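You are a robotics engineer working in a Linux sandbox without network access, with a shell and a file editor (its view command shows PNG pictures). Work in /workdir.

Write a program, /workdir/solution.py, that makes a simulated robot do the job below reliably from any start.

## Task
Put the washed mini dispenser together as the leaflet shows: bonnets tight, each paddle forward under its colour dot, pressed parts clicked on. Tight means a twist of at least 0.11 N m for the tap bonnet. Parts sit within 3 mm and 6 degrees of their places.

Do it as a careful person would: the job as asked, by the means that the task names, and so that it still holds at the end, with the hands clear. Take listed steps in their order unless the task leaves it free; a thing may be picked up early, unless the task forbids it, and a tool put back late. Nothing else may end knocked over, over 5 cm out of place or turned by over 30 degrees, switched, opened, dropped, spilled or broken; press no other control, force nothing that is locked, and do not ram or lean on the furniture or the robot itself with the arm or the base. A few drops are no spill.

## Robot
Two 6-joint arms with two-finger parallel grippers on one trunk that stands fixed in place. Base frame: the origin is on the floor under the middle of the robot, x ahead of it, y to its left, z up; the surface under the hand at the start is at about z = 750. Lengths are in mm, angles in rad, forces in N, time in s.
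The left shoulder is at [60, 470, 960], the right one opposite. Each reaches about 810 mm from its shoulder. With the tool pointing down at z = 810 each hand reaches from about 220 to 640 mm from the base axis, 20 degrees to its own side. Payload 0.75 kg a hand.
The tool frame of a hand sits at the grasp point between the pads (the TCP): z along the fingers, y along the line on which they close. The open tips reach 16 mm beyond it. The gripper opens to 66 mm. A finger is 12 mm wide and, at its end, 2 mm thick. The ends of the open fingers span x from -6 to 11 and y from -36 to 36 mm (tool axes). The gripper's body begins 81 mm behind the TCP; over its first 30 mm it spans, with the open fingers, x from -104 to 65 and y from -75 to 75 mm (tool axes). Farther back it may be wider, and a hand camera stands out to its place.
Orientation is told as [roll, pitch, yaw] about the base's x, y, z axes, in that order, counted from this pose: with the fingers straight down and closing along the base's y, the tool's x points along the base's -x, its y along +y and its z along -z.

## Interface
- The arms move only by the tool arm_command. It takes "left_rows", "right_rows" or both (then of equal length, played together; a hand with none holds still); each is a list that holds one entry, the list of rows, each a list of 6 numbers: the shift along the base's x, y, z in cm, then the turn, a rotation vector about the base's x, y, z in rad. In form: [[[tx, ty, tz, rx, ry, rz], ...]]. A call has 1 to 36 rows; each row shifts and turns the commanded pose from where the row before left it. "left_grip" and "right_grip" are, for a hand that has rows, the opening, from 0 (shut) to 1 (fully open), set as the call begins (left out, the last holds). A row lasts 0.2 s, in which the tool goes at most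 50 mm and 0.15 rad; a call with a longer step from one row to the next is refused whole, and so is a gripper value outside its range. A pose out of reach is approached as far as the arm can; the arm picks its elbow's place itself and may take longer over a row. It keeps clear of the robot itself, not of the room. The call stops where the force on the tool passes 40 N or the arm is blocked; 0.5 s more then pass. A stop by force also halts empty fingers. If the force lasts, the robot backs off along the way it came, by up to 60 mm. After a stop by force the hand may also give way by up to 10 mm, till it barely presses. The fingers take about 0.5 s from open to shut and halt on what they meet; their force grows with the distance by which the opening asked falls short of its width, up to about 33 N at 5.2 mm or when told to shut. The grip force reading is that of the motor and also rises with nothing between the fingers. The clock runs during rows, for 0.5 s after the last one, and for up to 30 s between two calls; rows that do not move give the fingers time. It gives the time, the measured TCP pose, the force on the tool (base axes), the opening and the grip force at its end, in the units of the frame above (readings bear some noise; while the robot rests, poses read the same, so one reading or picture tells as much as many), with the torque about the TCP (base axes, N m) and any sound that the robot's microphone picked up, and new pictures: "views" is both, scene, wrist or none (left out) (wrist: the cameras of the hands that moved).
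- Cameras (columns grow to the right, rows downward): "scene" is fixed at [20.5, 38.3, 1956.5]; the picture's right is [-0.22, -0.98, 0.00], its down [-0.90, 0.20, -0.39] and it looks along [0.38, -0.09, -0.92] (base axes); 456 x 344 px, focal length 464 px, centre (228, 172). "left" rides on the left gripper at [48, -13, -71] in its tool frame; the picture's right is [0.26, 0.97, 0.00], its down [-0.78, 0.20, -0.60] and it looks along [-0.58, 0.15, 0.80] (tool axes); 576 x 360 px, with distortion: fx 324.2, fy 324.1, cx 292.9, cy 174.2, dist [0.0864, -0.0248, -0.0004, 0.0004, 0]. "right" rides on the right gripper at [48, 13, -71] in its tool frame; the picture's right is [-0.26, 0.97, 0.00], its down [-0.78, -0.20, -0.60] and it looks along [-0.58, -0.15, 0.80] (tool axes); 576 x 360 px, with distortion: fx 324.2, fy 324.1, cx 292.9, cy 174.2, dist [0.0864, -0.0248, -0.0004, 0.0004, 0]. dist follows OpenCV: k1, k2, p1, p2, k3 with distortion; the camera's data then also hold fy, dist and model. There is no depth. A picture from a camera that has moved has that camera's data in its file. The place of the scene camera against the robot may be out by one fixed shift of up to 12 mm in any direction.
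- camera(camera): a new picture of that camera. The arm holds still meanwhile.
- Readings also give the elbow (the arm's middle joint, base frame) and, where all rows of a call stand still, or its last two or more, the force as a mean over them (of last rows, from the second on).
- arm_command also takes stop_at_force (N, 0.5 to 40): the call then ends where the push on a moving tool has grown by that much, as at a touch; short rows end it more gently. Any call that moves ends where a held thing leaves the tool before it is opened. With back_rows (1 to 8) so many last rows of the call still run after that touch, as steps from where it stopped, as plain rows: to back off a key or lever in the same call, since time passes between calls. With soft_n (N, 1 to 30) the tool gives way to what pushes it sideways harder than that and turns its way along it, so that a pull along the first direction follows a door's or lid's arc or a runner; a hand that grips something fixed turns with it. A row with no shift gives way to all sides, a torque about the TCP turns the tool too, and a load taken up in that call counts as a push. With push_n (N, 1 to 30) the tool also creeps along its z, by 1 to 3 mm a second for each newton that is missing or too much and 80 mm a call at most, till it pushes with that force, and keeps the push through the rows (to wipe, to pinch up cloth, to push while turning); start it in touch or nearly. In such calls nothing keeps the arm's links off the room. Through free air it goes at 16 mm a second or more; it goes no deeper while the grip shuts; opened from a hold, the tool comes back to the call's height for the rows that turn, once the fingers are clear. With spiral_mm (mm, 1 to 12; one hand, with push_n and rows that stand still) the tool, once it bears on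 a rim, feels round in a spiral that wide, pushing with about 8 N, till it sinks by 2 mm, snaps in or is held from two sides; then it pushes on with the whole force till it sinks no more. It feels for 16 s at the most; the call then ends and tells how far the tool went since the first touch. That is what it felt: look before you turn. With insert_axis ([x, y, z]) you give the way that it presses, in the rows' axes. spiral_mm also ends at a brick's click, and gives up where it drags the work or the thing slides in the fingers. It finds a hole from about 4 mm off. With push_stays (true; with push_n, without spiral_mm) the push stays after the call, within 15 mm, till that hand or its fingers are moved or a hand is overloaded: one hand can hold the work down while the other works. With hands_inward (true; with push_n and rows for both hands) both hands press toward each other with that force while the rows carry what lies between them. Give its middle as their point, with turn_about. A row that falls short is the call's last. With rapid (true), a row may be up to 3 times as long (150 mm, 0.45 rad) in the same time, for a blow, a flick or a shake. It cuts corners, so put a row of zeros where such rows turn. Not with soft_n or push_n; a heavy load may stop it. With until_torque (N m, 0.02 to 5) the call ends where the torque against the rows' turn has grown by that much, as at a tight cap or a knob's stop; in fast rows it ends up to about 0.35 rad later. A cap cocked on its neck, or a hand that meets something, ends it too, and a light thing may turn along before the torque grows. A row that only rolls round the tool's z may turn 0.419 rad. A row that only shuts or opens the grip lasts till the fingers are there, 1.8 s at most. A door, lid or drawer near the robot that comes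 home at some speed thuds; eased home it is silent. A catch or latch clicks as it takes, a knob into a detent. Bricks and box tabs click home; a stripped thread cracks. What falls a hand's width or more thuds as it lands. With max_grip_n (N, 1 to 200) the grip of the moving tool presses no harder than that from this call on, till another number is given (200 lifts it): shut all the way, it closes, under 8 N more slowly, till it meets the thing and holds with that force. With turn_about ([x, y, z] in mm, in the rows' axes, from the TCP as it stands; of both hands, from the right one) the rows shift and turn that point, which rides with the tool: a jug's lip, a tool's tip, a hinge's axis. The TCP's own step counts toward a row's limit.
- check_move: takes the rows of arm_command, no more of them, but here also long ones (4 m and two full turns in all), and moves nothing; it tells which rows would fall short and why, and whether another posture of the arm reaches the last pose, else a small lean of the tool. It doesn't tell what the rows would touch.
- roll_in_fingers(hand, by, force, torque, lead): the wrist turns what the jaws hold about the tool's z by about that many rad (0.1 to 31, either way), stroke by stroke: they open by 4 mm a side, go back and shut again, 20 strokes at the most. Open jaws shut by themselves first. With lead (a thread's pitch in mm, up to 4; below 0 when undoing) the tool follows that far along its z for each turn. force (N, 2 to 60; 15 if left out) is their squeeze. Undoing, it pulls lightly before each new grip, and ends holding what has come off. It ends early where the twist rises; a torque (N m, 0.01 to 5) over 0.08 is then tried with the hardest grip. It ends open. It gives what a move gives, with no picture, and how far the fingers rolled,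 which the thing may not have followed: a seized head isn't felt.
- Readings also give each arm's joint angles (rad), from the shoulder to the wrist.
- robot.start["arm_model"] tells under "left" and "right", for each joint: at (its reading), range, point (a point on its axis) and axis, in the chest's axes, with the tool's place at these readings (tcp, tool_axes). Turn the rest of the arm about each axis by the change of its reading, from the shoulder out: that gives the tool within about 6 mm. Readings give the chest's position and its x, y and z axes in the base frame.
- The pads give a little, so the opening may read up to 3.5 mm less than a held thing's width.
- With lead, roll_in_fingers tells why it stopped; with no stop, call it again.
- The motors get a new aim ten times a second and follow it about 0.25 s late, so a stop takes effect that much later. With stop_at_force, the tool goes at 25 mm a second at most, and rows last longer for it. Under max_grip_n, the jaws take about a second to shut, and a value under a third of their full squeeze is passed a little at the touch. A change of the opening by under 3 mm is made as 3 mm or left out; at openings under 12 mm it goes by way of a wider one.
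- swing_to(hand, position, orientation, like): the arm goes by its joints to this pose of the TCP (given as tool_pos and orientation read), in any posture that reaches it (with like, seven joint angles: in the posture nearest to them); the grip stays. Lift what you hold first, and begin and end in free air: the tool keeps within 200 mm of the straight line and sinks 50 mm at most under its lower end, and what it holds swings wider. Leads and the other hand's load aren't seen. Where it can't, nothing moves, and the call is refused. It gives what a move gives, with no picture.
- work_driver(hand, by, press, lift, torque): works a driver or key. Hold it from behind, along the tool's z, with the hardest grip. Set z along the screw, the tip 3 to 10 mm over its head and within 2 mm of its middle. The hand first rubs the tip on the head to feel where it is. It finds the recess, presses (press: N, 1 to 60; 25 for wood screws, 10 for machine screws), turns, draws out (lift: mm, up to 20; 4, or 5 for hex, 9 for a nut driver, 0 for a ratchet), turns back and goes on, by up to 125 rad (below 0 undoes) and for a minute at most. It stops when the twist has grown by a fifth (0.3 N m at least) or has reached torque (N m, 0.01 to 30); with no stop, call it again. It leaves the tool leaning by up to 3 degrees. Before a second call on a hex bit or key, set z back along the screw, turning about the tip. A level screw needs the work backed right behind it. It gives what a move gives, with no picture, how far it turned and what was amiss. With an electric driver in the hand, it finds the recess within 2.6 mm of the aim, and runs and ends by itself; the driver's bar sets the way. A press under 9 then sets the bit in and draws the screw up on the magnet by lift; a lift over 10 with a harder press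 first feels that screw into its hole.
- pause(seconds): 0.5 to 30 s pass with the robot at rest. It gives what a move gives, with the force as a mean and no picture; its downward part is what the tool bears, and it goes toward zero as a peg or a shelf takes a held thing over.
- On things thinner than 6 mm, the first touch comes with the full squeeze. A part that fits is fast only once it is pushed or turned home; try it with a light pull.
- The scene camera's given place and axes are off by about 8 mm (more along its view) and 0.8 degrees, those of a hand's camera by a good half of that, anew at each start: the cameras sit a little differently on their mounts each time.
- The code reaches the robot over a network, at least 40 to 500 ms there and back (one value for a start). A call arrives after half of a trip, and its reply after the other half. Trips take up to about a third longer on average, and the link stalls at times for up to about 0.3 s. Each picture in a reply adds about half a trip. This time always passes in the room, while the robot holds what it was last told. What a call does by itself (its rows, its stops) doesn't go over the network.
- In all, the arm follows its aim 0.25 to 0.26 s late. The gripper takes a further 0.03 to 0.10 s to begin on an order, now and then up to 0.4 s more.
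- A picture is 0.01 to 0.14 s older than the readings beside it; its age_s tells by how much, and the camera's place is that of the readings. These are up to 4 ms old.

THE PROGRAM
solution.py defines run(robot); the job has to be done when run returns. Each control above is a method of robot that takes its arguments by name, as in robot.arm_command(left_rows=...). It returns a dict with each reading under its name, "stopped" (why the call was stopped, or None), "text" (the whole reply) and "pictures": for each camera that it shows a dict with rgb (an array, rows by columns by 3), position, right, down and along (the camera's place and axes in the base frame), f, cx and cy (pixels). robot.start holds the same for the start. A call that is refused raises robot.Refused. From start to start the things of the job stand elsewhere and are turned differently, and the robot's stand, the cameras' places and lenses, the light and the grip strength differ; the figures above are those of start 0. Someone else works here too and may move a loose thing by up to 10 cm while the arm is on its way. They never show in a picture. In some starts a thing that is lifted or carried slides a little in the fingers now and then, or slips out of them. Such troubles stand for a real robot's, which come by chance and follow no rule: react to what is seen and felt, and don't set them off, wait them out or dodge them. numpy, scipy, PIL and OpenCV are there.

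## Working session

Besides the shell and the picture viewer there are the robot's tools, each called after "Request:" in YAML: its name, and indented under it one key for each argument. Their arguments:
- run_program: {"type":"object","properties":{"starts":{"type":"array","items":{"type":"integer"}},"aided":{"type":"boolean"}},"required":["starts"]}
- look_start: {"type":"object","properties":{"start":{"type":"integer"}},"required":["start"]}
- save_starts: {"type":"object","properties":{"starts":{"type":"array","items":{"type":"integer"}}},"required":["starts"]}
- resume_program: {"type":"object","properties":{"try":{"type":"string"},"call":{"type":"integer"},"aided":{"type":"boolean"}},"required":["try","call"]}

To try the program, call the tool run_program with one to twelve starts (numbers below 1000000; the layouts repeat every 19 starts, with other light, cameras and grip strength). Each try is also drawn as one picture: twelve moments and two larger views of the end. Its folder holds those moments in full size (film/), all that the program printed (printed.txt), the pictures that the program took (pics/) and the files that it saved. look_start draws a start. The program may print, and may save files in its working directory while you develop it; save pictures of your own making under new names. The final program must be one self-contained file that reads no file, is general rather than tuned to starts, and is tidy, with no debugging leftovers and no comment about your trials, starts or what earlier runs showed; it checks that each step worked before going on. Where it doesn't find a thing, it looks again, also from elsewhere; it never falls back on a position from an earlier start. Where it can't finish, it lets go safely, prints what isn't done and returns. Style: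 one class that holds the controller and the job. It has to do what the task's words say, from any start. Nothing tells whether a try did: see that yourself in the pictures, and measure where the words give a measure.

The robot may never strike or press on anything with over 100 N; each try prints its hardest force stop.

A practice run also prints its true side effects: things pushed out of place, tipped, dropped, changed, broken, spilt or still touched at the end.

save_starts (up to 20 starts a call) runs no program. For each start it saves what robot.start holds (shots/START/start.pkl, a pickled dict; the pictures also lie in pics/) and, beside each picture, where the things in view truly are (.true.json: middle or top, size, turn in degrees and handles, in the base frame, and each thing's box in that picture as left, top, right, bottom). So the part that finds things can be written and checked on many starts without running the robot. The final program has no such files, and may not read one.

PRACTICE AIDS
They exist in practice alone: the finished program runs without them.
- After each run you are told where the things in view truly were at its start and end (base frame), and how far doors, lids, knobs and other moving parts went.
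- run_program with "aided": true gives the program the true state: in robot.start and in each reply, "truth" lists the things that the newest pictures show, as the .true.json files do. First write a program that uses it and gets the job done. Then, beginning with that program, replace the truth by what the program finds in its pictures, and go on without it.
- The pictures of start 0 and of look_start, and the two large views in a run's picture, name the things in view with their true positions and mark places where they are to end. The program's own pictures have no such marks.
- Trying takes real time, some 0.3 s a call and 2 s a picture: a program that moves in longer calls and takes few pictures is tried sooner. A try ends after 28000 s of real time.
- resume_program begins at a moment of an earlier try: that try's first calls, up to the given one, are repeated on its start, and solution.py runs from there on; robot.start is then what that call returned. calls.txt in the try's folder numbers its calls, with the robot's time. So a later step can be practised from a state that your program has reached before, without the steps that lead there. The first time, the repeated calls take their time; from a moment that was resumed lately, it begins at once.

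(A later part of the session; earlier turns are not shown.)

```bash
cd /workdir; cat src/e_mov.py src/f_fnd.py
```

```text
    # ------------------------------------------------------------ moving

    def joints_for(self, arm, poses):
        """The joint readings at which the tool truly has this pose, or these."""
        own = self.state[arm.index]
        return inverse(frame(-SHOULDER[arm.name] - own[6:9] - own[9:12]) @ poses) - own[:6]

    def send(self, arm, steps, grip=None, **options):
        """One call of the arm, with its readings taken in."""
        options[arm.name + "_rows"] = [(np.array(steps) * [0.1, 0.1, 0.1, 1, 1, 1]).tolist()]
        if grip is not None:
            options[arm.name + "_grip"] = grip / 66
        self.reply = self.robot.arm_command(**options)
        self.note_joints(arm, self.read_joints(arm.name))
        arm.width = self.reply[arm.name + "_gripper_width"]
        self.clicked = self.clicked or any(sound in self.reply.get("heard", "") for sound in ("snap", "click"))
        if self.reply["stopped"]:
            self.restart(arm, 2.5)
        return not self.reply["stopped"]

    @staticmethod
    def restart(arm, doubt):
        """The command is now about where the arm is."""
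        arm.aim, arm.trend, arm.aim_cover = command(arm.joints), np.zeros(6), np.diag((doubt * AIM_DOUBT) ** 2)

    @staticmethod
    def adapt(arm, trend):
        """Joints that have just slid freely, each its way, tell where the commanded pose truly is."""
        def aim(change):
            return inverse(frame(change[:3]) @ forward(arm.aim)[0] @ frame(turn=change[3:]))

        rows, slid = slopes(aim, np.zeros(6)), trend != 0
        cover = arm.aim_cover + np.diag((0.06 * AIM_DOUBT) ** 2)
        gain = cover @ rows[slid].T @ inv(rows[slid] @ cover @ rows[slid].T + np.diag(SLIP[slid] ** 2))
        arm.aim = aim(gain @ np.clip(command(arm.joints, trend) - arm.aim, -0.06, 0.06)[slid])
        arm.aim_cover = cover - gain @ rows[slid] @ cover

    def drive(self, arm, aims, pace=32.0, rest=2, wait=0, **options):
        """Commands the joints through these rows of angles, easing into the last. False if it was stopped."""
        steps = [np.zeros(6)] * wait
        for first, last in zip([arm.aim, *aims], aims):
            poses = forward(np.linspace(first, last, 9))[0]
            span = 8 * max(norm(step_to(a, b).reshape(2, 3), axis=1) @ [1, 60] for a, b in zip(poses, poses[1:]))
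            count = int(max(span / pace, norm(last - first) / 0.13)) + 1
            shares = np.linspace(0, 1, count + 1)
            if last is aims[-1] and span > 6:
                shares = np.r_[shares[:-1], 1 - np.array([0.4, 0.12, 0]) / count]
            poses = forward(first + shares[:, None] * (last - first))[0]
            steps += [step_to(a, b) for a, b in zip(poses, poses[1:])]
        steps, arm.aim = steps + [np.zeros(6)] * rest, aims[-1]
        return all(self.send(arm, steps[at:at + 36], **options) for at in range(0, len(steps), 36))

    def follow(self, arm, path, force=None, **options):
        """Goes through rows of joint angles, each joint commanded ahead by its friction. False if it was stopped.

        A force tells that the fingertips are in touch, and how they are to push on the way.
        """
        aims, before, went = [], arm.joints, np.zeros(6)
        for joints in path:
            trend = np.where(np.abs(joints - before) > 0.4 * SLIP, np.sign(joints - before), 0)
            push = 0 if force is None else self.leverage(arm, joints, PINCH).T @ force / STIFFNESS
            if (trend != arm.trend)[1:3].any():
                aims.append(command(before, 0.7 * trend) + push)
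            aims.append(command(joints, trend) + push)
            went = np.where(trend == arm.trend, went, 0) + np.abs(joints - before)
            before, arm.trend = joints, trend
        arrived = self.drive(arm, aims, **options)
        if arrived and force is None:
            self.adapt(arm, arm.trend * (went > 3 * SLIP))
        return arrived

    def relax(self, arm):
        """Takes the push off the tool, and leaves it where it is."""
        arm.trend = np.zeros(6)
        return self.drive(arm, [command(arm.joints)], pace=8.0, rest=1)

    def leverage(self, arm, joints, point):
        """How a point of the tool shifts with each joint."""
        return slopes(lambda q: carried(forward(q)[0], point), joints + self.state[arm.index[:6]])

    def above(self, arm, tool, point, height):
        """The joint angles from which steering a point of the tool down that far gives this pose."""
        return self.lifted(arm, self.joints_for(arm, tool), point, height)

    def lifted(self, arm, joints, point, height):
        """These joint angles, with a point of the tool taken straight up by the shoulder and the wrist."""
        joints, count, used = joints.copy(), int(height / 12) + 1, fine_joints(joints)
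        for _ in range(count):
            joints[used] += np.linalg.solve(self.leverage(arm, joints, point)[:, used], height / count * UP)
        return joints

    def steer(self, arm, point, place, force=None, **options):
        """Aims a point of the tool at a place near by and no higher; in touch, to push with that force there.

        It turns few joints, as each of them sticks and slips by about a millimetre.
        """
        lever, error = self.leverage(arm, arm.joints, point), place - carried(self.where(arm), point)
        for used in ([1, 3, 4], fine_joints(arm.joints)):
            change = np.zeros(6)
            change[used] = np.linalg.solve(lever[:, used], error)
            if change[1] < 1e-3:
                change[1], change[used[1:]] = 0, np.linalg.solve(lever[:2, used[1:]], error[:2])
            if abs(change[3]) < 0.009:
                break
        change = np.clip(change, -0.12, 0.12) * (np.abs(change) > [1e-3, 0, 0, 2.6e-3, 2.6e-3, 0])
        before, trend = arm.joints, np.sign(change)
        trend[1] = 1 if change[1] or force is not None else 0.4
        change[3:5] = trend[3:5] * np.maximum(np.abs(change[3:5]) - 1.7e-3, 2.6e-3)
        aim = command(before + change, trend) + (0 if force is None else lever.T @ force / STIFFNESS)
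        ready = arm.aim.copy()
        ready[1] = min(aim[1], command(before, 0.6)[1])
        aims, arm.trend = [ready, aim] if ready[1] > arm.aim[1] + 0.004 else [aim], trend
        arrived = self.drive(arm, aims, **{"pace": 3.0, **options})
        if arrived and force is None:
            self.adapt(arm, np.sign(arm.joints - before) * (np.abs(arm.joints - before) > 2.5e-3))
        return arrived

    def settle(self, arm, point, place, within=0.65, tries=5):
        """Steers through free air till the point is over the place; gives how far to the side it still is."""
        for attempt in range(tries + 1):
            error = place - carried(self.where(arm), point)
            if (norm(error[:2]) < within and error[2] > -1.5) or attempt == tries or norm(error) > 50:
                return norm(error[:2])
            self.steer(arm, point, place)

    def grip(self, arm, width, **options):
        return self.send(arm, np.zeros((1, 6)), grip=width, **options)

    # ------------------------------------------------------------ planning

    def obstacles(self, arm, but=()):
        """All that the arm has to keep off, as a tree of points."""
        points = [carried(self.where(thing), thing.shape.points) for thing in self.things
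                  if thing.anchor is not None and thing.parent is not arm and thing not in but]
        return cKDTree(np.vstack(points + [carried(self.where(self.other(arm)), PALM_POINTS)]), balanced_tree=False)

    def clearances(self, arm, joints, tree, width, load=None):
        """For each row of joint angles, the room to spare round the arm and its load; negative where out of reach."""
        own = self.state[arm.index]
        base = SHOULDER[arm.name] + own[6:9]
        tools, elbows = forward(joints + own[:6])
        points, gaps = hand_points(width, arm.camera.anchor)
        if load is not None:
            points, gaps = np.vstack([points, load]), np.r_[gaps, np.zeros(len(load))]
        points = carried(tools, points) + base
        wrists = tools[:, :3, 3] - HAND * tools[:, :3, 2]
        forearms = np.linspace(elbows, wrists, 8).swapaxes(0, 1) + base
        room = np.minimum(tree.query(points, distance_upper_bound=25)[0], points[..., 2] - TABLE) - gaps
        room = np.minimum(room.min(1), tree.query(forearms, distance_upper_bound=70)[0].min(1) - 50)
        return np.where(((joints > JOINT_LOW) & (joints < JOINT_HIGH)).all(1), np.minimum(room, 20), -99)

    def load_of(self, arm):
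        held = [thing for thing in self.things if thing.parent is arm]
        if held:
            points = held[0].shape.points
            return carried(inv(self.where(arm)) @ self.where(held[0]), points[::len(points) // 500 + 1])

    def route(self, arm, goal):
        """A short and clear way by the joints to these joint angles, going up and back as far as needed, or None."""
        tree, load, start = self.obstacles(arm), self.load_of(arm), arm.joints

        def vias(joints):
            tool = forward(joints)[0]
            back = -unit(tool[:3, 3] * [1, 1, 0])
            found = [inverse(frame(up * UP + draw * back) @ tool)
                     for up, draw in ((10, 50), (50, 50), (120, 20), (110, 110), (200, 70), (320, 150))]
            found += [self.lifted(arm, joints, PINCH, height) for height in (40, 90, 140)]
            return [joints, *np.clip(found, JOINT_LOW + 0.03, JOINT_HIGH - 0.03)]

        def length(a, b):
            return norm((b - a) * [550, 550, 350, 120, 200, 60])

        spare = self.clearances(arm, np.clip([start, goal], JOINT_LOW + 1e-3, JOINT_HIGH - 1e-3), tree, arm.width, load)
        known = {}

        def cost(a, b):
            key = a.tobytes(), b.tobytes()
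            if key not in known and length(a, b) > 1:
                way = np.clip(np.linspace(a, b, int(length(a, b) / 18) + 3)[1:], JOINT_LOW + 1e-3, JOINT_HIGH - 1e-3)
                need = np.array([min(15, spare[0] - 1 + 0.1 * length(q, start), spare[1] - 1 + 0.1 * length(q, goal)) for q in way])
                room = self.clearances(arm, way, tree, arm.width, load)
                clear = (room >= np.minimum(need - 3, 0.3 * need)).all()
                known[key] = length(a, b) + 40 * max(0, (need - room).max()) if clear else np.inf
            return known.get(key, 0)

        best, least = None, np.inf
        ways = [[start, out, back, goal] for out, back in product(vias(start), vias(goal))]
        for way in sorted(ways, key=lambda w: sum(map(length, w, w[1:]))):
            if sum(map(length, way, way[1:])) >= least:
                break
            ends = cost(*way[:2]) + cost(*way[2:])
            if ends < least and ends + cost(*way[1:3]) < least:
                best, least = [b for a, b in zip(way, way[1:]) if length(a, b) > 1] or [goal], ends + cost(*way[1:3])
        self.log('route', least, spare)
        return best

    def travel(self, arm, goal, **options):
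        way = self.route(arm, goal)
        return way is not None and self.follow(arm, way, **options)

    def glide(self, arm, goal, **options):
        """Takes the tool to a pose along a straight line."""
        here = self.where(arm)
        step = step_to(here, goal)
        shares = np.linspace(0, 1, int(max(norm(step[:3]) / 20, norm(step[3:]) / 0.1)) + 2)
        path = self.joints_for(arm, np.array([nudged(here, share * step) for share in shares]))
        return self.follow(arm, np.clip(path[1:] - path[0] + arm.joints, JOINT_LOW - 0.1, JOINT_HIGH + 0.03), **options)

    def viewpoint(self, arm, target, distance, slope, azimuth, low=0.15):
        """The tool pose from which the camera sees the target between the open fingers, low by that share."""
        mount = inv(self.where(arm)) @ self.where(arm.camera)
        ray = mount[:3, :3] @ unit(np.array([0.05 if arm is self.left else -0.05, -low, 1.0]))
        tool = tool_axes(azimuth, 0) @ spun(np.arctan2(ray[1], -ray[0]))
        tool = frame(turn=np.cross(UP, spun(azimuth)[:3, 0]) * (slope - np.arcsin(ray[2]))) @ tool
        tool[:3, 3] = target - tool[:3, :3] @ (mount[:3, 3] + distance * ray)
        return tool

    def look(self, arm, target, distance, slope, swing=0.0, low=0.15):
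        """A picture of a place from about that far, that steep, and swung that far from the shoulder's side; or None."""
        azimuth, tree = heading(target - SHOULDER[arm.name]) + swing, self.obstacles(arm)
        changes = sorted(product((0, 25, 50, 90, 140), (0, -8, 8, -16, -26), (0, 15, -15, 35, -35)),
                         key=lambda c: c[0] / 3 + abs(c[1]) + abs(c[2]) / 2)
        poses = [self.viewpoint(arm, target, distance + more, slope + steeper * DEG, azimuth + aside * DEG, low)
                 for more, steeper, aside in changes]
        for joints in self.joints_for(arm, np.array(poses)):
            if self.clearances(arm, joints[None], tree, arm.width, self.load_of(arm))[0] > 12 and self.travel(arm, joints):
                return self.snap(arm)
        return None

    def park(self, arm):
        joints = self.joints_for(arm, frame((300, 450 * np.sign(SHOULDER[arm.name][1]), 1080)) @ tool_axes(0, 0.2))
        return norm(joints - arm.joints) < 0.2 or self.travel(arm, joints)

    # ------------------------------------------------------------ finding things

    def on_level(self, view, pixel, height):
        """Where a pixel's line of sight meets a level."""
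        camera = self.where(view.arm.camera)
        ray = camera[:3, :3] @ sight(view, pixel)
        return camera[:3, 3] + ray * (height - camera[2, 3]) / min(ray[2], -0.02)

    def spot_dispenser(self, view):
        """Looks for the red dot with the blue dot beside it, and for the rest of the dispenser round them."""
        dots, blobs = np.array(list(DOTS.values())), []
        for strength in (view.tint[..., 0], view.tint[..., 1] - view.tint[..., 0]):
            _, _, stats, centres = cv2.connectedComponentsWithStats(np.uint8(strength > 0.4) & view.free)
            blobs.append(centres[(stats[:, 4] > 25) & (stats[:, 4] < 1200)])
        for pixels in product(*blobs):
            red, blue = (self.on_level(view, pixel, TABLE + dots[0, 2]) for pixel in pixels)
            yaw = heading(red - blue) - np.pi / 2
            if abs(norm(red - blue) / norm(dots[0] - dots[1]) - 1) > 0.3 or abs(yaw) > 0.8:
                continue

            def through_dots(guess, doubt):
                points = carried(guess, dots)
                rows = pixel_slopes(view, points, guess).reshape(4, 6)
                cover = inv(inv(doubt) + rows.T @ rows)
                return Record(step=cover @ rows.T @ (pixels - project(view, points)).ravel(), cover=cover)

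            before = self.state.copy(), self.cover.copy()
            self.put(self.dispenser, frame((red + blue) / 2, yaw * UP) @ frame(-dots.mean(0)), doubts(60, 0.01, 0.01, 15))
            self.learn(view, self.dispenser, through_dots)
            if self.observe(view, self.dispenser, least=0.75):
                return True
            (self.state, self.cover), self.dispenser.anchor = before, None
        return False

    def find_dispenser(self, arm):
        for y, azimuth in ((-75, 0), (-75, -0.3), (-75, 0.3), (-220, 0), (40, 0)):
            pose = self.viewpoint(arm, np.array([200, y, 1150]), 0, 35 * DEG, azimuth, low=0.3)
            if self.travel(arm, self.joints_for(arm, pose)) and self.spot_dispenser(self.snap(arm)):
                return True
        return False

    def calibrate(self, arm, swings):
        """Pictures of the dispenser from several postures tell the arm's errors."""
        seen = 0
        for spot, distance, slope, swing in swings:
            view = self.look(arm, carried(self.where(self.dispenser), spot), distance, slope * DEG, swing * DEG)
            if view is not None and self.observe(view, self.dispenser):
                bright = view.tint[view.smooth[..., 1] > np.median(view.smooth[..., 1])]
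                seen += 1
                arm.white += (np.median(bright, axis=0) - arm.white) / seen
        return seen

    def likeness(self, view, part, pixels):
        """From 0 to 1, how well the picture has the part's colour at those pixels."""
        off = norm(lookup(view.tint, pixels) - view.arm.white - part.kind.tint, axis=-1)
        return np.exp(-0.5 * (off / (0.09 + 0.25 * norm(part.kind.tint))) ** 2) * lookup(view.free, pixels)

    def sightings(self, view, part):
        """Free places on the table where the picture has the part's colour and outline, the likeliest first."""
        shape, camera, floor = part.shape, self.where(view.arm.camera), TRAY_FLOOR + part.kind.floor
        into, size = inv(camera), (shape.high - shape.low)[:2].min()
        spacing = np.clip(size / 9, 2.0, 5.0)
        places = np.mgrid[-400:400:spacing, -400:400:spacing, 0:1].reshape(3, -1).T + [*camera[:2, 3], floor]
        seen = carried(into, places)
        places = places[(seen[:, 2] > 40) & (norm(seen, axis=1) < 270 + 4 * size)
                        & (lookup(view.free, project(view, seen)) > 0)]
        taken = np.vstack([carried(self.where(thing), thing.shape.points) for thing in self.things
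                           if thing is not part and thing.anchor is not None and thing.parent is None])
        places = places[np.isinf(cKDTree(taken).query(places + 8 * UP, distance_upper_bound=9)[0])]
        found = []
        for yaw in np.arange(0, 360 / part.kind.turns, 9) if part.kind.turns else [0]:
            rest = spun(yaw * DEG)
            probes = carried(into, places[:, None] + carried(rest, part.kind.probes))
            colour = self.likeness(view, part, project(view, probes)).mean(1)
            spots, colour = places[colour > 0.4], colour[colour > 0.4]
            cells = np.unique(np.round(spots / 90), axis=0, return_inverse=True)[1].ravel()
            for group, fitting in ((spots[cells == cell], colour[cells == cell]) for cell in set(cells)):
                middle = group.mean(0)
                points, directions = outline(view, shape, into @ frame(middle) @ rest, count=25, masked=False)
                pixels = project(view, points + ((group - middle) @ into[:3, :3].T)[:, None])
                merit = edginess(view, pixels, across(view, points, directions)[1], 2.5 if size > 22 else 1.2).mean(1)
                merit *= np.sqrt(fitting)
                found += [(merit[best], frame(group[best]) @ rest) for best in np.argsort(-merit)[:40]]
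        chosen = []
        for merit, pose in sorted(found, key=lambda item: -item[0]):
            if merit > 0.15 and all(norm(pose[:3, 3] - other[:3, 3]) > 10 for other in chosen) and len(chosen) < 4:
                chosen.append(pose)
        return chosen

    def search(self, view, part):
        """Whether the part is anywhere in the picture; if so, its estimate starts anew there."""
        doubt = doubts(4, 1.5, 2, 7 if part.kind.turns else 0.1)
        best, into = (0.7 if part.name == "spring" else 0.8, None), inv(self.where(view.arm.camera))
        for pose in self.sightings(view, part):
            axes = np.kron(np.eye(2), into[:3, :3])
            fit = match(view, part.shape, into @ pose, axes @ np.diag(doubt ** 2) @ axes.T, self.blockers(view, part))
            whole = len(outline(view, part.shape, into @ pose, masked=False)[0])
            self.last_fit = fit
            if fit and fit.count > 0.7 * whole and fit.share > best[0]:
                best = fit.share, inv(into) @ nudged(into @ pose, fit.step)
        if best[1] is None:
            return False
        self.put(part, frame((*best[1][:2, 3], TRAY_FLOOR + part.kind.floor)) @ spun(heading(best[1][:2, 0])), doubt)
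        if not self.observe(view, part):
            self.forget(part)
        return part.anchor is not None

    def survey(self, arm, spots, parts):
        """Looks at one spot after another till all these parts are found."""
        for spot in spots:
            if all(part.anchor is not None for part in parts):
                break
            view = self.look(arm, spot, 250, 62 * DEG)
            if view is not None:
                for part in self.review(view, self.loose()):
                    self.forget(part)
                for part in parts:
                    if part.anchor is None:
                        self.search(view, part)
        return all(part.anchor is not None for part in parts)

    def shown(self, view, thing):
        """The share of a thing's outline that should show in a picture."""
        pose = inv(self.where(view.arm.camera)) @ self.where(thing)
        whole = outline(view, thing.shape, pose, masked=False)[0]
        return len(outline(view, thing.shape, pose, self.blockers(view, thing))[0]) / max(len(whole), 25)

    def review(self, view, things):
        """Corrects the estimates of those things that show well; gives the ones that aren't where they were."""
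        return [thing for thing in things
                if thing.anchor is not None and self.shown(view, thing) > 0.6 and not self.observe(view, thing)]

    def loose(self):
        return [part for part in self.parts if part.parent is None]

    def forget(self, part):
        """The part isn't where it was thought to be; that place is the first to look at."""
        part.hint = np.r_[self.where(part)[:2, 3], TRAY_FLOOR]
        part.anchor, part.parent, part.shape = None, None, part.kind.shape

    def locate(self, part):
        """Looks for a part where it last was, then all over the trays and the table before the dispenser."""
        first = self.left if part in self.parts[:4] else self.right
        spots = [(arm, carried(self.where(self.surroundings), spot)) for arm in (first, self.other(first)) for spot in SPOTS[arm.name]]
        if part.hint is not None:
            near = self.left if part.hint[1] > 130 else self.right
            spots = [(near, part.hint + [x, y, 0]) for x, y in ((0, 0), (-50, -60), (-50, 60), (60, 0))] + spots
        for arm, spot in spots:
            if part.anchor is None and self.park(self.other(arm)):
                self.survey(arm, [spot], [part])
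        return self.park(self.left) and part.anchor is not None

    def check_dispenser(self, view, but=None):
        """Corrects the estimates of the dispenser, which may have been nudged, and of the parts on it."""
        self.track(view, self.dispenser, doubts(5, 0, 0, 1.5), least=0.7)
        self.review(view, [part for part in self.parts if part is not but and part.parent not in (None, self.left, self.right)])
```

```bash
cd /workdir; cat src/g_hnd.py src/h_job.py
```

```text
    # ------------------------------------------------------------ handling parts

    def merits(self, arm, tools, width, tree):
        """How well the arm can take each of these tool poses; minus infinity where it can't."""
        joints = self.joints_for(arm, tools)
        merit = np.full(len(tools), -np.inf)
        able = ((joints > JOINT_LOW + 0.02) & (joints < JOINT_HIGH - 0.02)).all(1) & (np.abs(joints[:, 5]) < 2.2)
        if able.any():
            q, room = joints[able], self.clearances(arm, joints[able], tree, width)
            merit[able] = np.where(room > -1, np.minimum(room, 4) - np.maximum([1.1, 0.75] - q[:, [2, 4]], 0) @ [8, 12]
                                   - 1.0 * np.abs(q[:, 3]) - 0.7 * np.abs(q[:, 5]), -np.inf)
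        return merit

    def resting(self, part):
        """A loose part's pose, set level."""
        pose = self.where(part)
        return frame(carried(pose, part.kind.hold)) @ spun(heading(pose[:2, 0])) @ frame(-part.kind.hold)

    def plan(self, arm, part, goal):
        """The best way to take a part to that pose: its merit, and the tool's pose at the start; or None."""
        kind, tree, start = part.kind, self.obstacles(arm, but=[part]), self.resting(part)
        azimuths = [-90 * DEG, 90 * DEG] if part.name == "pan" else np.arange(-60, 61, 20) * DEG if kind.turns == 1 else [0]
        spins = np.array([spun(angle) for angle in np.linspace(0, 2 * np.pi, kind.turns or 24, endpoint=False)])
        starts, ends = start @ spins, goal @ spins
        own = part.shape.points[(norm(part.shape.points - kind.hold, axis=1) > 17) & (part.shape.points[:, 2] > kind.hold[2] - 3)]
        around = cKDTree(np.vstack([tree.data, carried(start, own)]), balanced_tree=False)
        best = None
        for azimuth, lean in product(azimuths, LEANS):
            grasp = frame(kind.hold) @ tool_axes(azimuth, lean) @ frame(-PINCH)
            there = self.merits(arm, ends @ grasp, kind.width + 7, tree)
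            if there.max() > -np.inf:
                here = self.merits(arm, starts @ grasp, opening(part), around)
                merit = here.max() + there.max() - 3 * lean
                if merit > (best.merit if best else -np.inf):
                    best = Record(merit=merit, tool=starts[here.argmax()] @ grasp, spin=spins[here.argmax()])
                    best.log = f'lean {lean / DEG:.0f} here {here.max():.1f} there {there.max():.1f} q {self.joints_for(arm, ends[there.argmax()] @ grasp)}'
        self.log('plan', arm.name, part.name, best and best.log)
        return best

    def holds(self, arm, part):
        return -4.5 < arm.width - part.kind.width < 2.5

    def inspect(self, view, part):
        """Whether the held part shows in the fingers, where it may have slid."""
        return self.holds(view.arm, part) and self.track(view, part, np.r_[5, 0.3, 5, np.array([3, 10, 3]) * DEG])

    def take(self, arm, part, plan):
        """Picks a part up. False, with the hand empty and clear, if the part wasn't there or didn't stay."""
        offset = inv(self.resting(part)) @ plan.tool
        if not self.travel(arm, self.joints_for(arm, raised(plan.tool @ frame((0, 0, -32)), 14)), grip=66):
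            return False
        view = self.snap(arm)
        if not self.observe(view, part):
            self.forget(part)
            return False
        self.review(view, [other for other in self.loose() if other is not part])
        tool = self.resting(part) @ offset
        self.follow(arm, [self.above(arm, tool, PINCH, 16)], grip=opening(part), pace=12.0)
        self.steer(arm, PINCH, carried(tool, PINCH) + 2 * UP)
        self.settle(arm, PINCH, carried(tool, PINCH), within=1.0, tries=2)
        self.log('at grasp', step_to(self.where(arm), tool) * DG)
        self.grip(arm, 0, max_grip_n=SQUEEZE.get(part.name, 200))
        self.log('width', arm.width, self.reply[arm.name + '_grip_force'])
        if not self.holds(arm, part):
            self.withdraw(arm, opening(part))
            self.forget(part)
            return False
        held = inv(self.where(arm)) @ self.where(part) @ plan.spin
        if not part.kind.turns:
            held = held @ spun(heading(held[1, :2]) - np.pi / 2)
        part.shape = part.kind.pinched
        held[1, 3] -= carried(held, part.kind.hold)[1]
        self.put(part, held, np.r_[1.0, 0.5, 0.7, np.array([2, 3, 2]) * DEG], arm)
        self.follow(arm, [self.lifted(arm, arm.joints, PINCH, 35)], pace=10.0)
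        return self.inspect(self.snap(arm), part)

    def withdraw(self, arm, width):
        """Opens the fingers that far, and draws them up and back."""
        self.grip(arm, width)
        self.glide(arm, raised(self.where(arm) @ frame((0, 0, -15)), 22), pace=10.0)

    def release(self, arm, part, base=None):
        """Lets go of a part where it stands, on the table or on that thing, and has a look at it."""
        self.relax(arm)
        pose = self.resting(part) if base is None else inv(self.where(base)) @ self.resting(part)
        part.shape = part.kind.shape
        self.put(part, pose, doubts(1.5, 3, 2, 2 if part.kind.turns else 0.1), base)
        self.withdraw(arm, part.kind.width + 14)
        view = self.snap(arm, grip=66)
        if base is not None:
            self.check_dispenser(view, but=part)
        if not self.observe(view, part):
            self.forget(part)
        return part.anchor is not None

    def foot(self, arm, part):
        """The held part's origin, in the tool's frame."""
        return (inv(self.where(arm)) @ self.where(part))[:3, 3]

    def tool_for(self, arm, part, pose):
        """The tool's pose that gives the held part this pose."""
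        return pose @ inv(self.where(part)) @ self.where(arm)

    def best_spin(self, arm, part, pose):
        """Of the turns in which the held part looks the same, the one in which the arm can best set it there; or None."""
        spins = np.array([spun(angle) for angle in np.linspace(0, 2 * np.pi, part.kind.turns or 36, endpoint=False)])
        merit = self.merits(arm, self.tool_for(arm, part, pose @ spins), part.kind.width + 4, self.obstacles(arm))
        self.log('spin merit', merit.max())
        return spins[merit.argmax()] if merit.max() > -np.inf else None

    def set_down(self, arm, part, pose):
        """Sets the held part on the table."""
        spin = self.best_spin(arm, part, pose)
        if spin is None or not self.travel(arm, self.above(arm, self.tool_for(arm, part, pose @ spin), self.foot(arm, part), 20)):
            return False
        for height, force in ((4, 0), (-3, 2)):
            self.steer(arm, self.foot(arm, part), pose[:3, 3] + height * UP, -force * UP)
            self.state_of('set', arm, part, pose @ spin)
        return self.release(arm, part)

    def best_tool(self, arm, spot, point, width, but=()):
        """The best tool pose that has this point of the tool at a spot, or None."""
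        toward = heading(spot - SHOULDER[arm.name])
        tools = np.array([frame(spot) @ tool_axes(toward + swing, lean) @ frame(-point)
                          for lean, swing in product(LEANS, np.arange(-60, 61, 15) * DEG)])
        merit = self.merits(arm, tools, width, self.obstacles(arm, but)) + 2 * np.abs(tools[:, 2, 2])
        self.log('tool merit', merit.max(), self.joints_for(arm, tools[merit.argmax()]), np.arccos(-tools[merit.argmax()][2, 2]) / DEG)
        return tools[merit.argmax()] if merit.max() > -np.inf else None

    def spare_spot(self, part):
        """A free place on the table before the dispenser, where both arms reach."""
        table = self.where(self.surroundings)
        tree = cKDTree(np.vstack([carried(self.where(thing), thing.shape.points) for thing in self.things
                                  if thing is not part and thing.anchor is not None]), balanced_tree=False)

        def drawback(spot):
            room = tree.query(carried(table @ frame(spot), part.shape.points[::5]), distance_upper_bound=40)[0].min()
            left, right = (norm((carried(table, spot) - shoulder)[:2]) for shoulder in SHOULDER.values())
            return max(left - 30, right) + 3 * max(-195 - spot[0], 0) - 2 * min(room, 30) - 20 * min(room, 7)

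        return table @ frame(min(product(range(-220, -179, 10), range(-60, 101, 10), [0]), key=drawback))

    def free_hand(self, arm):
        """Sets down what the hand still holds, or notes that it is gone."""
        for part in (part for part in self.parts if part.parent is arm):
            if self.holds(arm, part):
                self.set_down(arm, part, self.spare_spot(part))
            else:
                self.forget(part)

    def relay(self, part):
        """Sets a part down where the right hand can take it well."""
        spot = self.spare_spot(part)
        arm, plan = max(((arm, self.plan(arm, part, spot)) for arm in (self.left, self.right)),
                        key=lambda choice: choice[1].merit if choice[1] else -np.inf)
        if plan and self.park(self.other(arm)):
            self.take(arm, part, plan)
            self.free_hand(arm)
            self.park(self.left)

    def shift(self, arm, way):
        """Slides the dispenser that far over the table, by its blue tap."""
        def spot():
            return carried(self.where(self.dispenser), TAPS["blue"] - 11 * UP)

        tool = self.best_tool(arm, spot(), PINCH, 42)
        if tool is None or not self.travel(arm, self.above(arm, tool, PINCH, 30), grip=42):
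            return
        self.check_dispenser(self.snap(arm))
        self.settle(arm, PINCH, spot(), within=1.5, tries=3)
        self.grip(arm, 0, max_grip_n=200)
        start = self.where(arm)
        for _ in range(3):
            left = (start[:3, 3] + way - self.where(arm)[:3, 3]) @ unit(way)
            if left > 3:
                self.glide(arm, frame(way) @ start, force=10 * unit(way), pace=4.0)
                self.state_of(f'shift {step_to(start, self.where(arm)) * DG} {self.true("disp")}', arm)
        self.relax(arm)
        went = step_to(start, self.where(arm))[:3] * [1, 1, 0]
        self.put(self.dispenser, frame(went) @ self.where(self.dispenser), doubts(5, 0.01, 0.01, 3))
        self.withdraw(arm, 46)
        self.calibrate(arm, VIEWS["right"][:3])

    # ------------------------------------------------------------ fitting parts

    def place(self, seat, offset=(0, 0, 0)):
        """The pose of a part in its seat, or that far off it."""
        return self.where(seat.base) @ seat.pose @ frame(offset)

    def misfit(self, part, seat):
        """The step from a seat to the part, in the seat's frame; turns in which the part looks the same don't count."""
        pose = inv(self.place(seat)) @ self.where(part)
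        period = 2 * np.pi / (part.kind.turns or 1000)
        return np.r_[pose[:3, 3], pose[:2, 2], (heading(pose[:2, 0]) + period / 2) % period - period / 2]

    def bring(self, arm, part, seat):
        """Holds the part just over where it enters its seat."""
        spin = self.best_spin(arm, part, self.place(seat, seat.stop))
        if spin is None:
            return False

        def joints(height):
            tool = self.tool_for(arm, part, self.place(seat, seat.entry - 3 * UP) @ spin)
            return self.above(arm, tool, self.foot(arm, part), height)

        def check():
            view = self.snap(arm)
            self.check_dispenser(view)
            return self.inspect(view, part)

        if not (self.travel(arm, joints(28)) and check()):
            return False
        self.state_of('seen', arm, part, seat)
        self.follow(arm, [joints(14)], pace=5.0)
        self.steer(arm, self.foot(arm, part), self.place(seat, seat.entry + 5 * UP)[:3, 3])
        if not check():
            return False
        self.state_of('seen', arm, part, seat)
        twist = self.misfit(part, seat)[5] / self.where(arm)[2, 2]
        if abs(twist) > 0.5 * DEG:
            self.follow(arm, [arm.joints - twist * np.eye(6)[5]], pace=3.0)
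        off = self.settle(arm, self.foot(arm, part), self.place(seat, seat.entry + 3 * UP)[:3, 3])
        self.state_of('settled', arm, part, seat)
        return off < 2

    def lower(self, arm, part, seat, drop, force):
        """Takes the held part that much farther down, pushing with that force if it meets something. Gives its height."""
        offset = np.r_[seat.stop[:2], max(self.misfit(part, seat)[2] - drop, seat.stop[2])]
        self.steer(arm, self.foot(arm, part), self.place(seat, offset)[:3, 3], -force * UP)
        self.state_of(f'lower {drop} {force}', arm, part, seat)
        return self.misfit(part, seat)[2] - seat.stop[2]

    def insert(self, arm, part, seat):
        """Takes the held part from its seat's entry to where the hand lets go. False if it bears on the rim."""
        if seat.entry[0] != seat.stop[0]:
            self.glide(arm, frame(self.place(seat)[:3, 0] * (seat.stop - seat.entry)[0] - 2 * UP) @ self.where(arm), pace=5.0)
            self.state_of('slid', arm, part, seat)
        force, height = 0, self.misfit(part, seat)[2] - seat.stop[2]
        while height > 1.5 and force < 8 and self.holds(arm, part):
            before, height = height, self.lower(arm, part, seat, 8, force)
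            force += 2.5 * (before - height < 2)
        return height < 3.5 and self.holds(arm, part)

    def press(self, arm, part, seat):
        """Presses a part down with the shut fingertips till it clicks."""
        top, height = carried(self.place(seat), part.shape.high * UP), max(self.misfit(part, seat)[2], 0)
        tool = self.best_tool(arm, top, HEEL, 0, [part])
        if tool is None or not self.travel(arm, self.above(arm, tool, HEEL, height + 14), grip=0):
            return
        self.settle(arm, HEEL, top + (height + 4) * UP, within=1.5, tries=2)
        for force in PUSHES:
            if not self.clicked:
                self.steer(arm, HEEL, top, -force * UP)
                self.state_of(f'press {force} {carried(self.where(arm), HEEL) - top}', arm)
        self.relax(arm)
        self.follow(arm, [self.lifted(arm, arm.joints, HEEL, 30)], pace=10.0)

    def push_in(self, arm, part, seat):
        """Pushes the pan home with the shut fingertips."""
        ahead, way = self.place(seat)[:3, 0], -self.misfit(part, seat)[0]
        tool = self.best_tool(arm, self.place(seat, (part.shape.low[0], 0, 13))[:3, 3], TOE, 0, [part])
        if tool is None or not self.travel(arm, self.joints_for(arm, frame(-(way + 16) * ahead) @ tool), grip=0):
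            return
        for force in (2, 6):
            self.glide(arm, tool, force=force * ahead, pace=4.0)
            self.state_of(f'push in {force} {step_to(tool, self.where(arm)) * DG} {self.true("pan")} {self.true("disp")}', arm)
        self.put(part, seat.pose, doubts(2, 0.5, 0.5, 1), seat.base)
        self.glide(arm, frame(-25 * ahead + 20 * UP) @ self.where(arm), pace=10.0)

    def screw(self, arm, part, seat):
        """Turns a bonnet down stroke by stroke, till the twist rises with it all the way down. Ends with open fingers."""
        tool = inv(self.place(seat)) @ self.where(arm)
        grasp = frame(part.kind.hold) @ tool_axes(0, np.arccos(-tool[2, 2])) @ frame(-PINCH)
        width, angles = part.kind.width + 10, np.arange(-64, 65, 8) * DEG

        def poses(height, turns):
            return self.place(seat, height * UP) @ np.array([spun(turn) for turn in turns]) @ grasp

        merit = self.merits(arm, poses(0, angles), width, self.obstacles(arm))
        runs = np.cumsum(merit < merit.max() - 5)
        angles = angles[(runs == runs[merit.argmax()]) & (merit >= merit.max() - 5)]
        self.log('strokes', angles[[0, -1]] / DEG, merit)
        height, turns, tight = THREAD, angles[angles < max(heading(tool[:2, 1]) - np.pi / 2, angles[0] + 0.01)], False
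        for stroke in range(int(40 / max(np.ptp(angles), 0.5))):
            self.follow(arm, self.joints_for(arm, poses(height, turns[::-1])), force=-3 * UP, grip=0, wait=4, until_torque=0.22)
            resisted = bool(self.reply["stopped"]) or self.reply[arm.name + "_torque"][2] > 0.2
            self.state_of(f'stroke {stroke} {height:.1f} {self.reply[arm.name + "_torque"]} {self.true("bonnet", self.place(seat)[:3, 3])}', arm)
            height = max(height - PITCH * np.ptp(turns) / (2 * np.pi), 0)
            self.put(part, seat.pose @ frame(height * UP), doubts(0.3, 2, 0.7, 0.1), seat.base)
            self.follow(arm, self.joints_for(arm, poses(height, angles[1:])), grip=width, wait=2, rest=1)
            if resisted or stroke % 4 == 0 or height < 0.5:
                view = self.snap(arm)
                self.check_dispenser(view, but=part)
                if not self.observe(view, part):
                    return False
                height = self.misfit(part, seat)[2]
                self.log('bonnet', self.misfit(part, seat) * DG)
                if resisted and height < 0.8 and tight:
                    return True
                tight = resisted and height < 0.8
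            turns = angles[:-1]
        return False

    def secure(self, arm, part, seat):
        """Makes an inserted part fast in its own way, and lets go of it. False if that didn't work."""
        self.clicked = False
        if seat.way == "screw":
            tight = self.screw(arm, part, seat)
            self.withdraw(arm, part.kind.width + 14)
            return tight
        for force in PUSHES if seat.way == "press" and not seat.stop[2] else ():
            if not self.clicked:
                self.lower(arm, part, seat, 3, force)
        if not self.release(arm, part, seat.base):
            return False
        self.log('let go', self.misfit(part, seat) * DG, self.true(part.name, self.where(part)[:3, 3]))
        if seat.way == "slide" or seat.way == "press" and not self.clicked:
            (self.push_in if seat.way == "slide" else self.press)(arm, part, seat)
            self.loosen(part, doubts(0.5, 5, 1, 0))
            view = self.snap(arm, grip=66)
            self.check_dispenser(view, but=part)
            if not self.observe(view, part):
                return False
        return self.clicked or seat.way != "press"

    def seated(self, part, seat):
        misfit = self.misfit(part, seat)
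        self.log('misfit', part.name, misfit * DG, self.true(part.name, self.where(part)[:3, 3]), self.true('disp'))
        slack = 2 if self.clicked or part.name == "spring" else 1
        return norm(misfit[:3]) < 2.5 * slack and norm(misfit[3:5]) < 5 * slack * DEG and abs(misfit[5]) < 4.5 * DEG

    def fit(self, seat, spares):
        """Fits one of these parts in its seat, trying anew after what goes wrong; gives that part, or None."""
        arm, wanted = self.right, -5
        for _ in range(7):
            part = min(spares, key=lambda part: (part.anchor is None, part.parent is None))
            if part.anchor is None and not self.locate(part):
                return None
            if part.parent is not arm:
                plan = self.plan(arm, part, self.place(seat, seat.stop))
                if part.parent is None and (plan is None or plan.merit < wanted):
                    self.relay(part)
                    wanted = -np.inf
                    continue
                if plan is None or not self.take(arm, part, plan):
                    self.free_hand(arm)
                    continue
            if self.bring(arm, part, seat) and self.insert(arm, part, seat):
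                if self.secure(arm, part, seat) and self.seated(part, seat):
                    return part
            else:
                self.relax(arm)
                self.free_hand(arm)
        return None

    # ------------------------------------------------------------ the job

    def seats(self):
        """The leaflet's steps. entry is where a part first meets its seat, and stop where the hand lets go of it."""
        def seat(name, place, way, entry, stop=(0, 0, 0), base=self.dispenser):
            return Record(name=name, base=base, pose=frame(place), way=way, entry=np.array(entry), stop=np.array(stop))

        def at_taps(name, height, way, entry, stop=0):
            return [seat(name.format(colour), (*tap[:2], height), way, entry * UP, stop * UP) for colour, tap in TAPS.items()]

        collar, pan = self.parts[1], self.parts[4]
        return [seat("baffle", PEG - 14.5 * UP, "press", 15 * UP, 8 * UP), seat("collar", TANK - 39 * UP, "lay", 14 * UP),
                seat("spike", 4 * UP, "press", 18 * UP, base=collar), seat("filter", BOSS - 10 * UP, "press", 11 * UP),
                seat("pan", (-89, 0, 4.5), "slide", (-68, 0, 3), (-26, 0, 0)), seat("grille", 18 * UP, "lay", 6 * UP, base=pan),
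                *at_taps("plunger", 150, "lay", 17), *at_taps("spring", 164.3, "lay", 38, 8),
                *at_taps("bonnet", 158.8, "screw", 21, THREAD), *at_taps("{} paddle", 186.2, "press", 16)]

    def get_bearings(self):
        """Finds the dispenser and its parts, and learns the errors of arms and cameras on the way."""
        for arm in (self.right, self.left):
            self.calibrate_camera(self.take_view(arm))
        if not (self.park(self.left) and self.find_dispenser(self.right)):
            return False
        for arm, parts in ((self.right, self.parts[4:]), (self.left, self.parts[:4])):
            self.calibrate(arm, VIEWS[arm.name])
            if arm is self.right:
                self.put(self.surroundings, self.where(self.dispenser), doubts(0.1, 0.1, 0.01, 0.01))
            self.survey(arm, carried(self.where(self.surroundings), SPOTS[arm.name][:6]), parts)
            self.park(arm)
        return True

    def draw_near(self):
        """Slides the dispenser toward the right arm where its tank is too far off."""
        pose = self.where(self.dispenser)
        beyond = norm((carried(pose, TANK) - SHOULDER["right"] - self.state[self.right.index[6:9]])[:2]) - TANK_REACH
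        self.log('beyond', beyond)
        if beyond > 15:
            self.shift(self.right, pose[:3, :3] @ [-0.96, -0.4, 0] * beyond)

    def slide_back(self):
        """Slides the dispenser back to near where it stood."""
        for _ in range(2):
            way = step_to(self.where(self.dispenser), self.where(self.surroundings))[:3] * [1, 1, 0]
            self.log('displaced', way)
            if norm(way) > 38:
                self.shift(self.right, way - 25 * unit(way))

    def work(self):
        """Does the job; gives the steps that are left."""
        steps, spares = self.seats(), list(self.parts)
        if self.get_bearings():
            self.checkpoint('surveyed')
            self.draw_near()
            while steps:
                if steps[0].way == "slide":
                    self.slide_back()
                self.tag = steps[0].name
                part = self.fit(steps[0], [part for part in spares if part.name == steps[0].name])
                if part is None:
                    break
                spares.remove(part)
                steps.pop(0)
        return steps
```

```bash
cd /workdir; cat dev/devkit.py dev/xc.py dev/x10.py dev/xr.sh dev/mk.sh dev/v.sh dev/t13.py dev/ed.py dev/cp.py; ls runs dev
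```

```text
import pickle, time, traceback, os
np.set_printoptions(linewidth=200, suppress=True, precision=2)
DG = np.array([1, 1, 1, 57.3, 57.3, 57.3])


class Loader(pickle.Unpickler):
    def persistent_load(s, i): return Record


class Counted:
    def __init__(s, robot):
        s.robot, s.start, s.Refused, s.n, s.calls, s.truth, s.owner = robot, robot.start, robot.Refused, 0, [], {}, None
        s.note(robot.start)

    def note(s, r):
        for t in r.get('truth') or []:
            L = s.truth.setdefault(t['name'], [])
            L[:] = [u for u in L if np.linalg.norm(np.subtract(u['centre'], t['centre'])) > 12 and t['name'] in ('tap spring', 'tap plunger', 'tap bonnet', 'parts tray')][-3:] + [t]

    def __getattr__(s, name):
        f = getattr(s.robot, name)
        def g(**kw):
            t = time.time(); r = f(**kw); s.n += 1; s.note(r)
            s.calls.append(dict(n=s.n, name=name, kw=kw, real=time.time() - t, reply={k: v for k, v in r.items() if k != 'pictures'}))
            for l in r['text'].split('\n'):
                if s.owner and not l.startswith(('t:', 'left_', 'right_', 'chest', 'right joints', 'left joints', 'taken', 'stops so far')): s.owner.log('   >>', l[:300])
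            return r
        return g


class Dev(Assembler):
    def __init__(s, robot):
        s.pics = []; s.tag = ''; s.t0 = time.time(); s.lines = open('dev.txt', 'w')
        super().__init__(Counted(robot))

    def log(s, *a):
        print(f"[{s.robot.n} {time.time()-s.t0:.0f}s]", *a, file=s.lines, flush=True)

    def take_view(s, arm):
        v = super().take_view(arm); picture = s.reply['pictures'][arm.name]; v.no = len(s.pics)
        s.pics.append(dict(tag=s.tag, h=arm.name, pic=picture, n=s.robot.n, width=arm.width, joints=arm.joints, cam=s.where(arm.camera), tool=s.where(arm), fits=[],
                           things={i: s.where(t) for i, t in enumerate(s.things) if t.anchor is not None}, truth=s.robot.calls[-1]['reply'].get('truth') if s.robot.calls else None))
        return v

    def observe(s, view, thing, *a, **k):
        ok = super().observe(view, thing, *a, **k); f = s.last_fit; name = getattr(thing, 'name', 'fingers')
        s.log('pic', view.no, view.arm.name, name, 'OK' if ok else 'NO', f and f"share {f.share:.2f} n {f.count} surprise {f.surprise:.1f} step {f.step*DG}")
        s.pics[view.no]['fits'].append((name, bool(ok), inv(s.where(view.arm.camera)) @ s.where(thing)))
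        s.pics[view.no]['cam'] = s.where(view.arm.camera); s.pics[view.no]['tool'] = s.where(view.arm)
        return ok

    def state_of(s, tag, arm, part=None, goal=None):
        r = s.reply
        s.log(tag, 'F', np.array(r[arm.name + '_contact_force']), 'w', arm.width, 'q3 %.2f' % arm.joints[2], 'lag', ((arm.aim - command(arm.joints)) * 1e3).round(),
              *(['part', (s.misfit(part, goal) if isinstance(goal, Record) else step_to(goal, s.where(part))) * DG] if part else []), 'Tz', r[arm.name + '_torque'][2], s.true(part.name, s.where(part)[:3, 3]) if part else '', '')

    def true(s, name, near=None):
        L = [t for t in s.reply.get('truth') or [] if name in t['name']]
        if near is not None: L = sorted(L, key=lambda t: norm(t['centre'] - near))[:1]
        return ' '.join(f"<{t['centre']} yaw {t.get('yaw')} tilt {t.get('tilt')} z {t.get('foot_top_z')}>" for t in L)

    def checkpoint(s, name):
        d = {k: v for k, v in vars(s).items() if k not in ('robot', 'pics', 'lines', 't0', 'last_fit')}
        pickle.dump(d, open(f'cp_{s.robot.n}.pkl', 'wb')); s.log('CHECKPOINT', name, s.robot.n)

    def dump(s):
        pickle.dump(dict(pics=s.pics, calls=s.robot.calls, start=s.robot.start), open('log.pkl', 'wb'))


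def run(robot):
    if globals().get('RESUME'):
        j = Dev.__new__(Dev); j.pics = []; j.clicked = False; j.t0 = time.time(); j.lines = open('dev.txt', 'w'); j.robot = Counted(robot)
        vars(j).update(Loader(open('/workdir/runs/' + RESUME + '.pkl', 'rb')).load()); j.robot.n = int(RESUME.split('_')[-1])
        for p in j.parts: p.kind = KINDS[p.name]; p.shape = p.kind.pinched if p.parent in (j.left, j.right) else p.kind.shape
        j.dispenser.shape = dispenser_model()
    else:
        j = Dev(robot)
    j.robot.owner = j
    try:
        experiment(j)
    except Exception:
        traceback.print_exc(); j.log(traceback.format_exc())
    j.dump(); print('calls', j.robot.n, 'pics', len(j.pics), 'real', round(time.time() - j.t0))
def steps_from(j, first, last=14, skip=()):
    steps = j.seats()
    if not hasattr(j, 'done'): j.done = {}
    for k in range(first, last):
        if k in skip: continue
        j.tag = steps[k].name; j.log('STEP', k, j.tag)
        if k == 4: j.slide_back()
        part = j.fit(steps[k], [p for p in j.parts if p.name == steps[k].name and p.number not in j.done.values()])
        if part is None: j.log('FAILED', k); return
        j.done[k] = part.number; j.checkpoint(f'done {k} {j.tag}')
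    j.log('FINISHED')

def experiment(j):
    j.log('bearings', j.get_bearings()); j.checkpoint('surveyed')
    j.draw_near(); j.checkpoint('near')
    steps_from(j, 0)
#!/bin/bash
# xr.sh RUN/cp_N firststep [last] : build a resume experiment
cd /workdir; cat > dev/x11.py <<F

RESUME = '$1'
def experiment(j):
    steps_from(j, $2, ${3:-14})
F
dev/mk.sh x11
#!/bin/bash
cd /workdir; cat src/[a-y]_*.py dev/devkit.py dev/xc.py dev/$1.py > solution.py; python3 -c "import solution"
#!/bin/bash
# v.sh RUN [from-pattern] : compact log
sed -n "/${2:-.}/,\$p" /workdir/runs/$1/dev.txt | cut -c1-230 | sed 's/  */ /g; s/\[ /[/g; s/ \]/]/g; s/ [0-9]*s\]/]/' | grep -v "${3:-dispenser OK}"
# re-match logged pictures of a part from a perturbed guess
exec(open('/workdir/dev/load.py').read())
log=pickle.load(open(f'runs/{sys.argv[1]}/log.pkl','rb')); name=sys.argv[2]; rng=np.random.default_rng(1)
for i,p in enumerate(log['pics']):
    F=[f for f in p['fits'] if f[0]==name and f[1]]
    if not F: continue
    T=F[-1][2]; v=prepare(p['pic']); into=inv(p['cam'])@p['tool']
    for side in (1,-1):
        c=carried(into,finger(p['width'],side,0.8).faces).reshape(-1,3); cv2.fillConvexPoly(v.free,cv2.convexHull(project(v,c[c[:,2]>3]).astype(np.int32)),0)
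    held=p['width']<45
    if not held: continue
    ax=np.kron(np.eye(2),into[:3,:3]); sd=np.r_[1.5,.3,1.5,np.array([1,3,1])*DEG]; doubt=ax@np.diag(sd**2)@ax.T
    tr=[t for t in p['truth'] or [] if name in t['name']]; out=[]; t0=time.time()
    for k in range(4):
        g=nudged(T,ax@(sd*rng.normal(size=6))*(k>0)); f=match(v,KINDS[name].pinched,g,doubt)
        W=p['cam']@nudged(g,f.step); out.append(f"{f.share:.2f} tilt {np.arccos(W[2,2])/DEG:4.1f} z {W[2,3]:.1f}")
    print(i,*out,sep=' | ',end=' '); print('true',[(t['tilt'],t['foot_top_z']) for t in tr],f'{(time.time()-t0)/4:.2f}s')
def edit(f,*pairs):
    f='/workdir/'+f; s=open(f).read()
    for a,b in pairs:
        assert a in s,(f,a)
        s=s.replace(a,b)
    open(f,'w').write(s)
def between(f,a,b,new):
    f='/workdir/'+f; s=open(f).read(); i=s.index(a); k=s.index(b,i) if b else len(s)
    open(f,'w').write(s[:i]+new+s[k:])
exec(open('/workdir/dev/load.py').read())
class Loader(pickle.Unpickler):
    def find_class(s,m,n): return Record if n=='SimpleNamespace' else super().find_class(m,n)
class Off(Assembler):
    def log(s,*a): print(*a)
    def state_of(s,*a): pass
def load_cp(name):
    j=Off.__new__(Off); vars(j).update(Loader(open('/workdir/runs/'+name+'.pkl','rb')).load())
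    for p in j.parts: p.kind = KINDS[p.name]; p.shape = p.kind.pinched if p.parent in (j.left, j.right) else p.kind.shape
    j.dispenser.shape = dispenser_model()
    return j
dev:
b1.py
ba.py
ba0.pkl
ba11.pkl
c1.py
cal0.pkl
cp.py
crop.py
d1.py
d2.py
d3.py
d4.py
devkit.py
dry.py
ed.py
edge.py
fing.py
g5.pkl
geo.py
k1.py
k2.py
k3.py
k4.py
k5.py
k6.py
k7.py
k8.py
k9.py
lag.py
lib0.py
load.py
m1.py
m2.py
m3.py
m4.py
m5.py
mk.sh
s1.py
s2.py
s3.py
s5.pkl
sfit.py
sheet.py
t1.py
t10.py
t11.py
t12.py
t13.py
t2.py
t3.py
t4.py
t5.py
t6.py
t7.py
t8.py
t9.py
tr.py
v.sh
v4.pkl
x1.py
x10.py
x11.py
x12.py
x2.py
x3.py
x4.py
x5.py
x6.py
x7.py
x8.py
x9.py
xc.py
xr.sh

runs:
002_start1
003_start0
004_start0
005_start0
005_start11
006_start6
007_start6
008_start0
009_start0
010_start0
011_start0
012_start0
013_start0
013_start3
014_start0
014_start3
015_start0
015_start3
016_start0
017_start0
018_start0
019_start0
020_start0
020_start3
021_start0
021_start3
021_start6
022_start3
023_start3
024_start3
```

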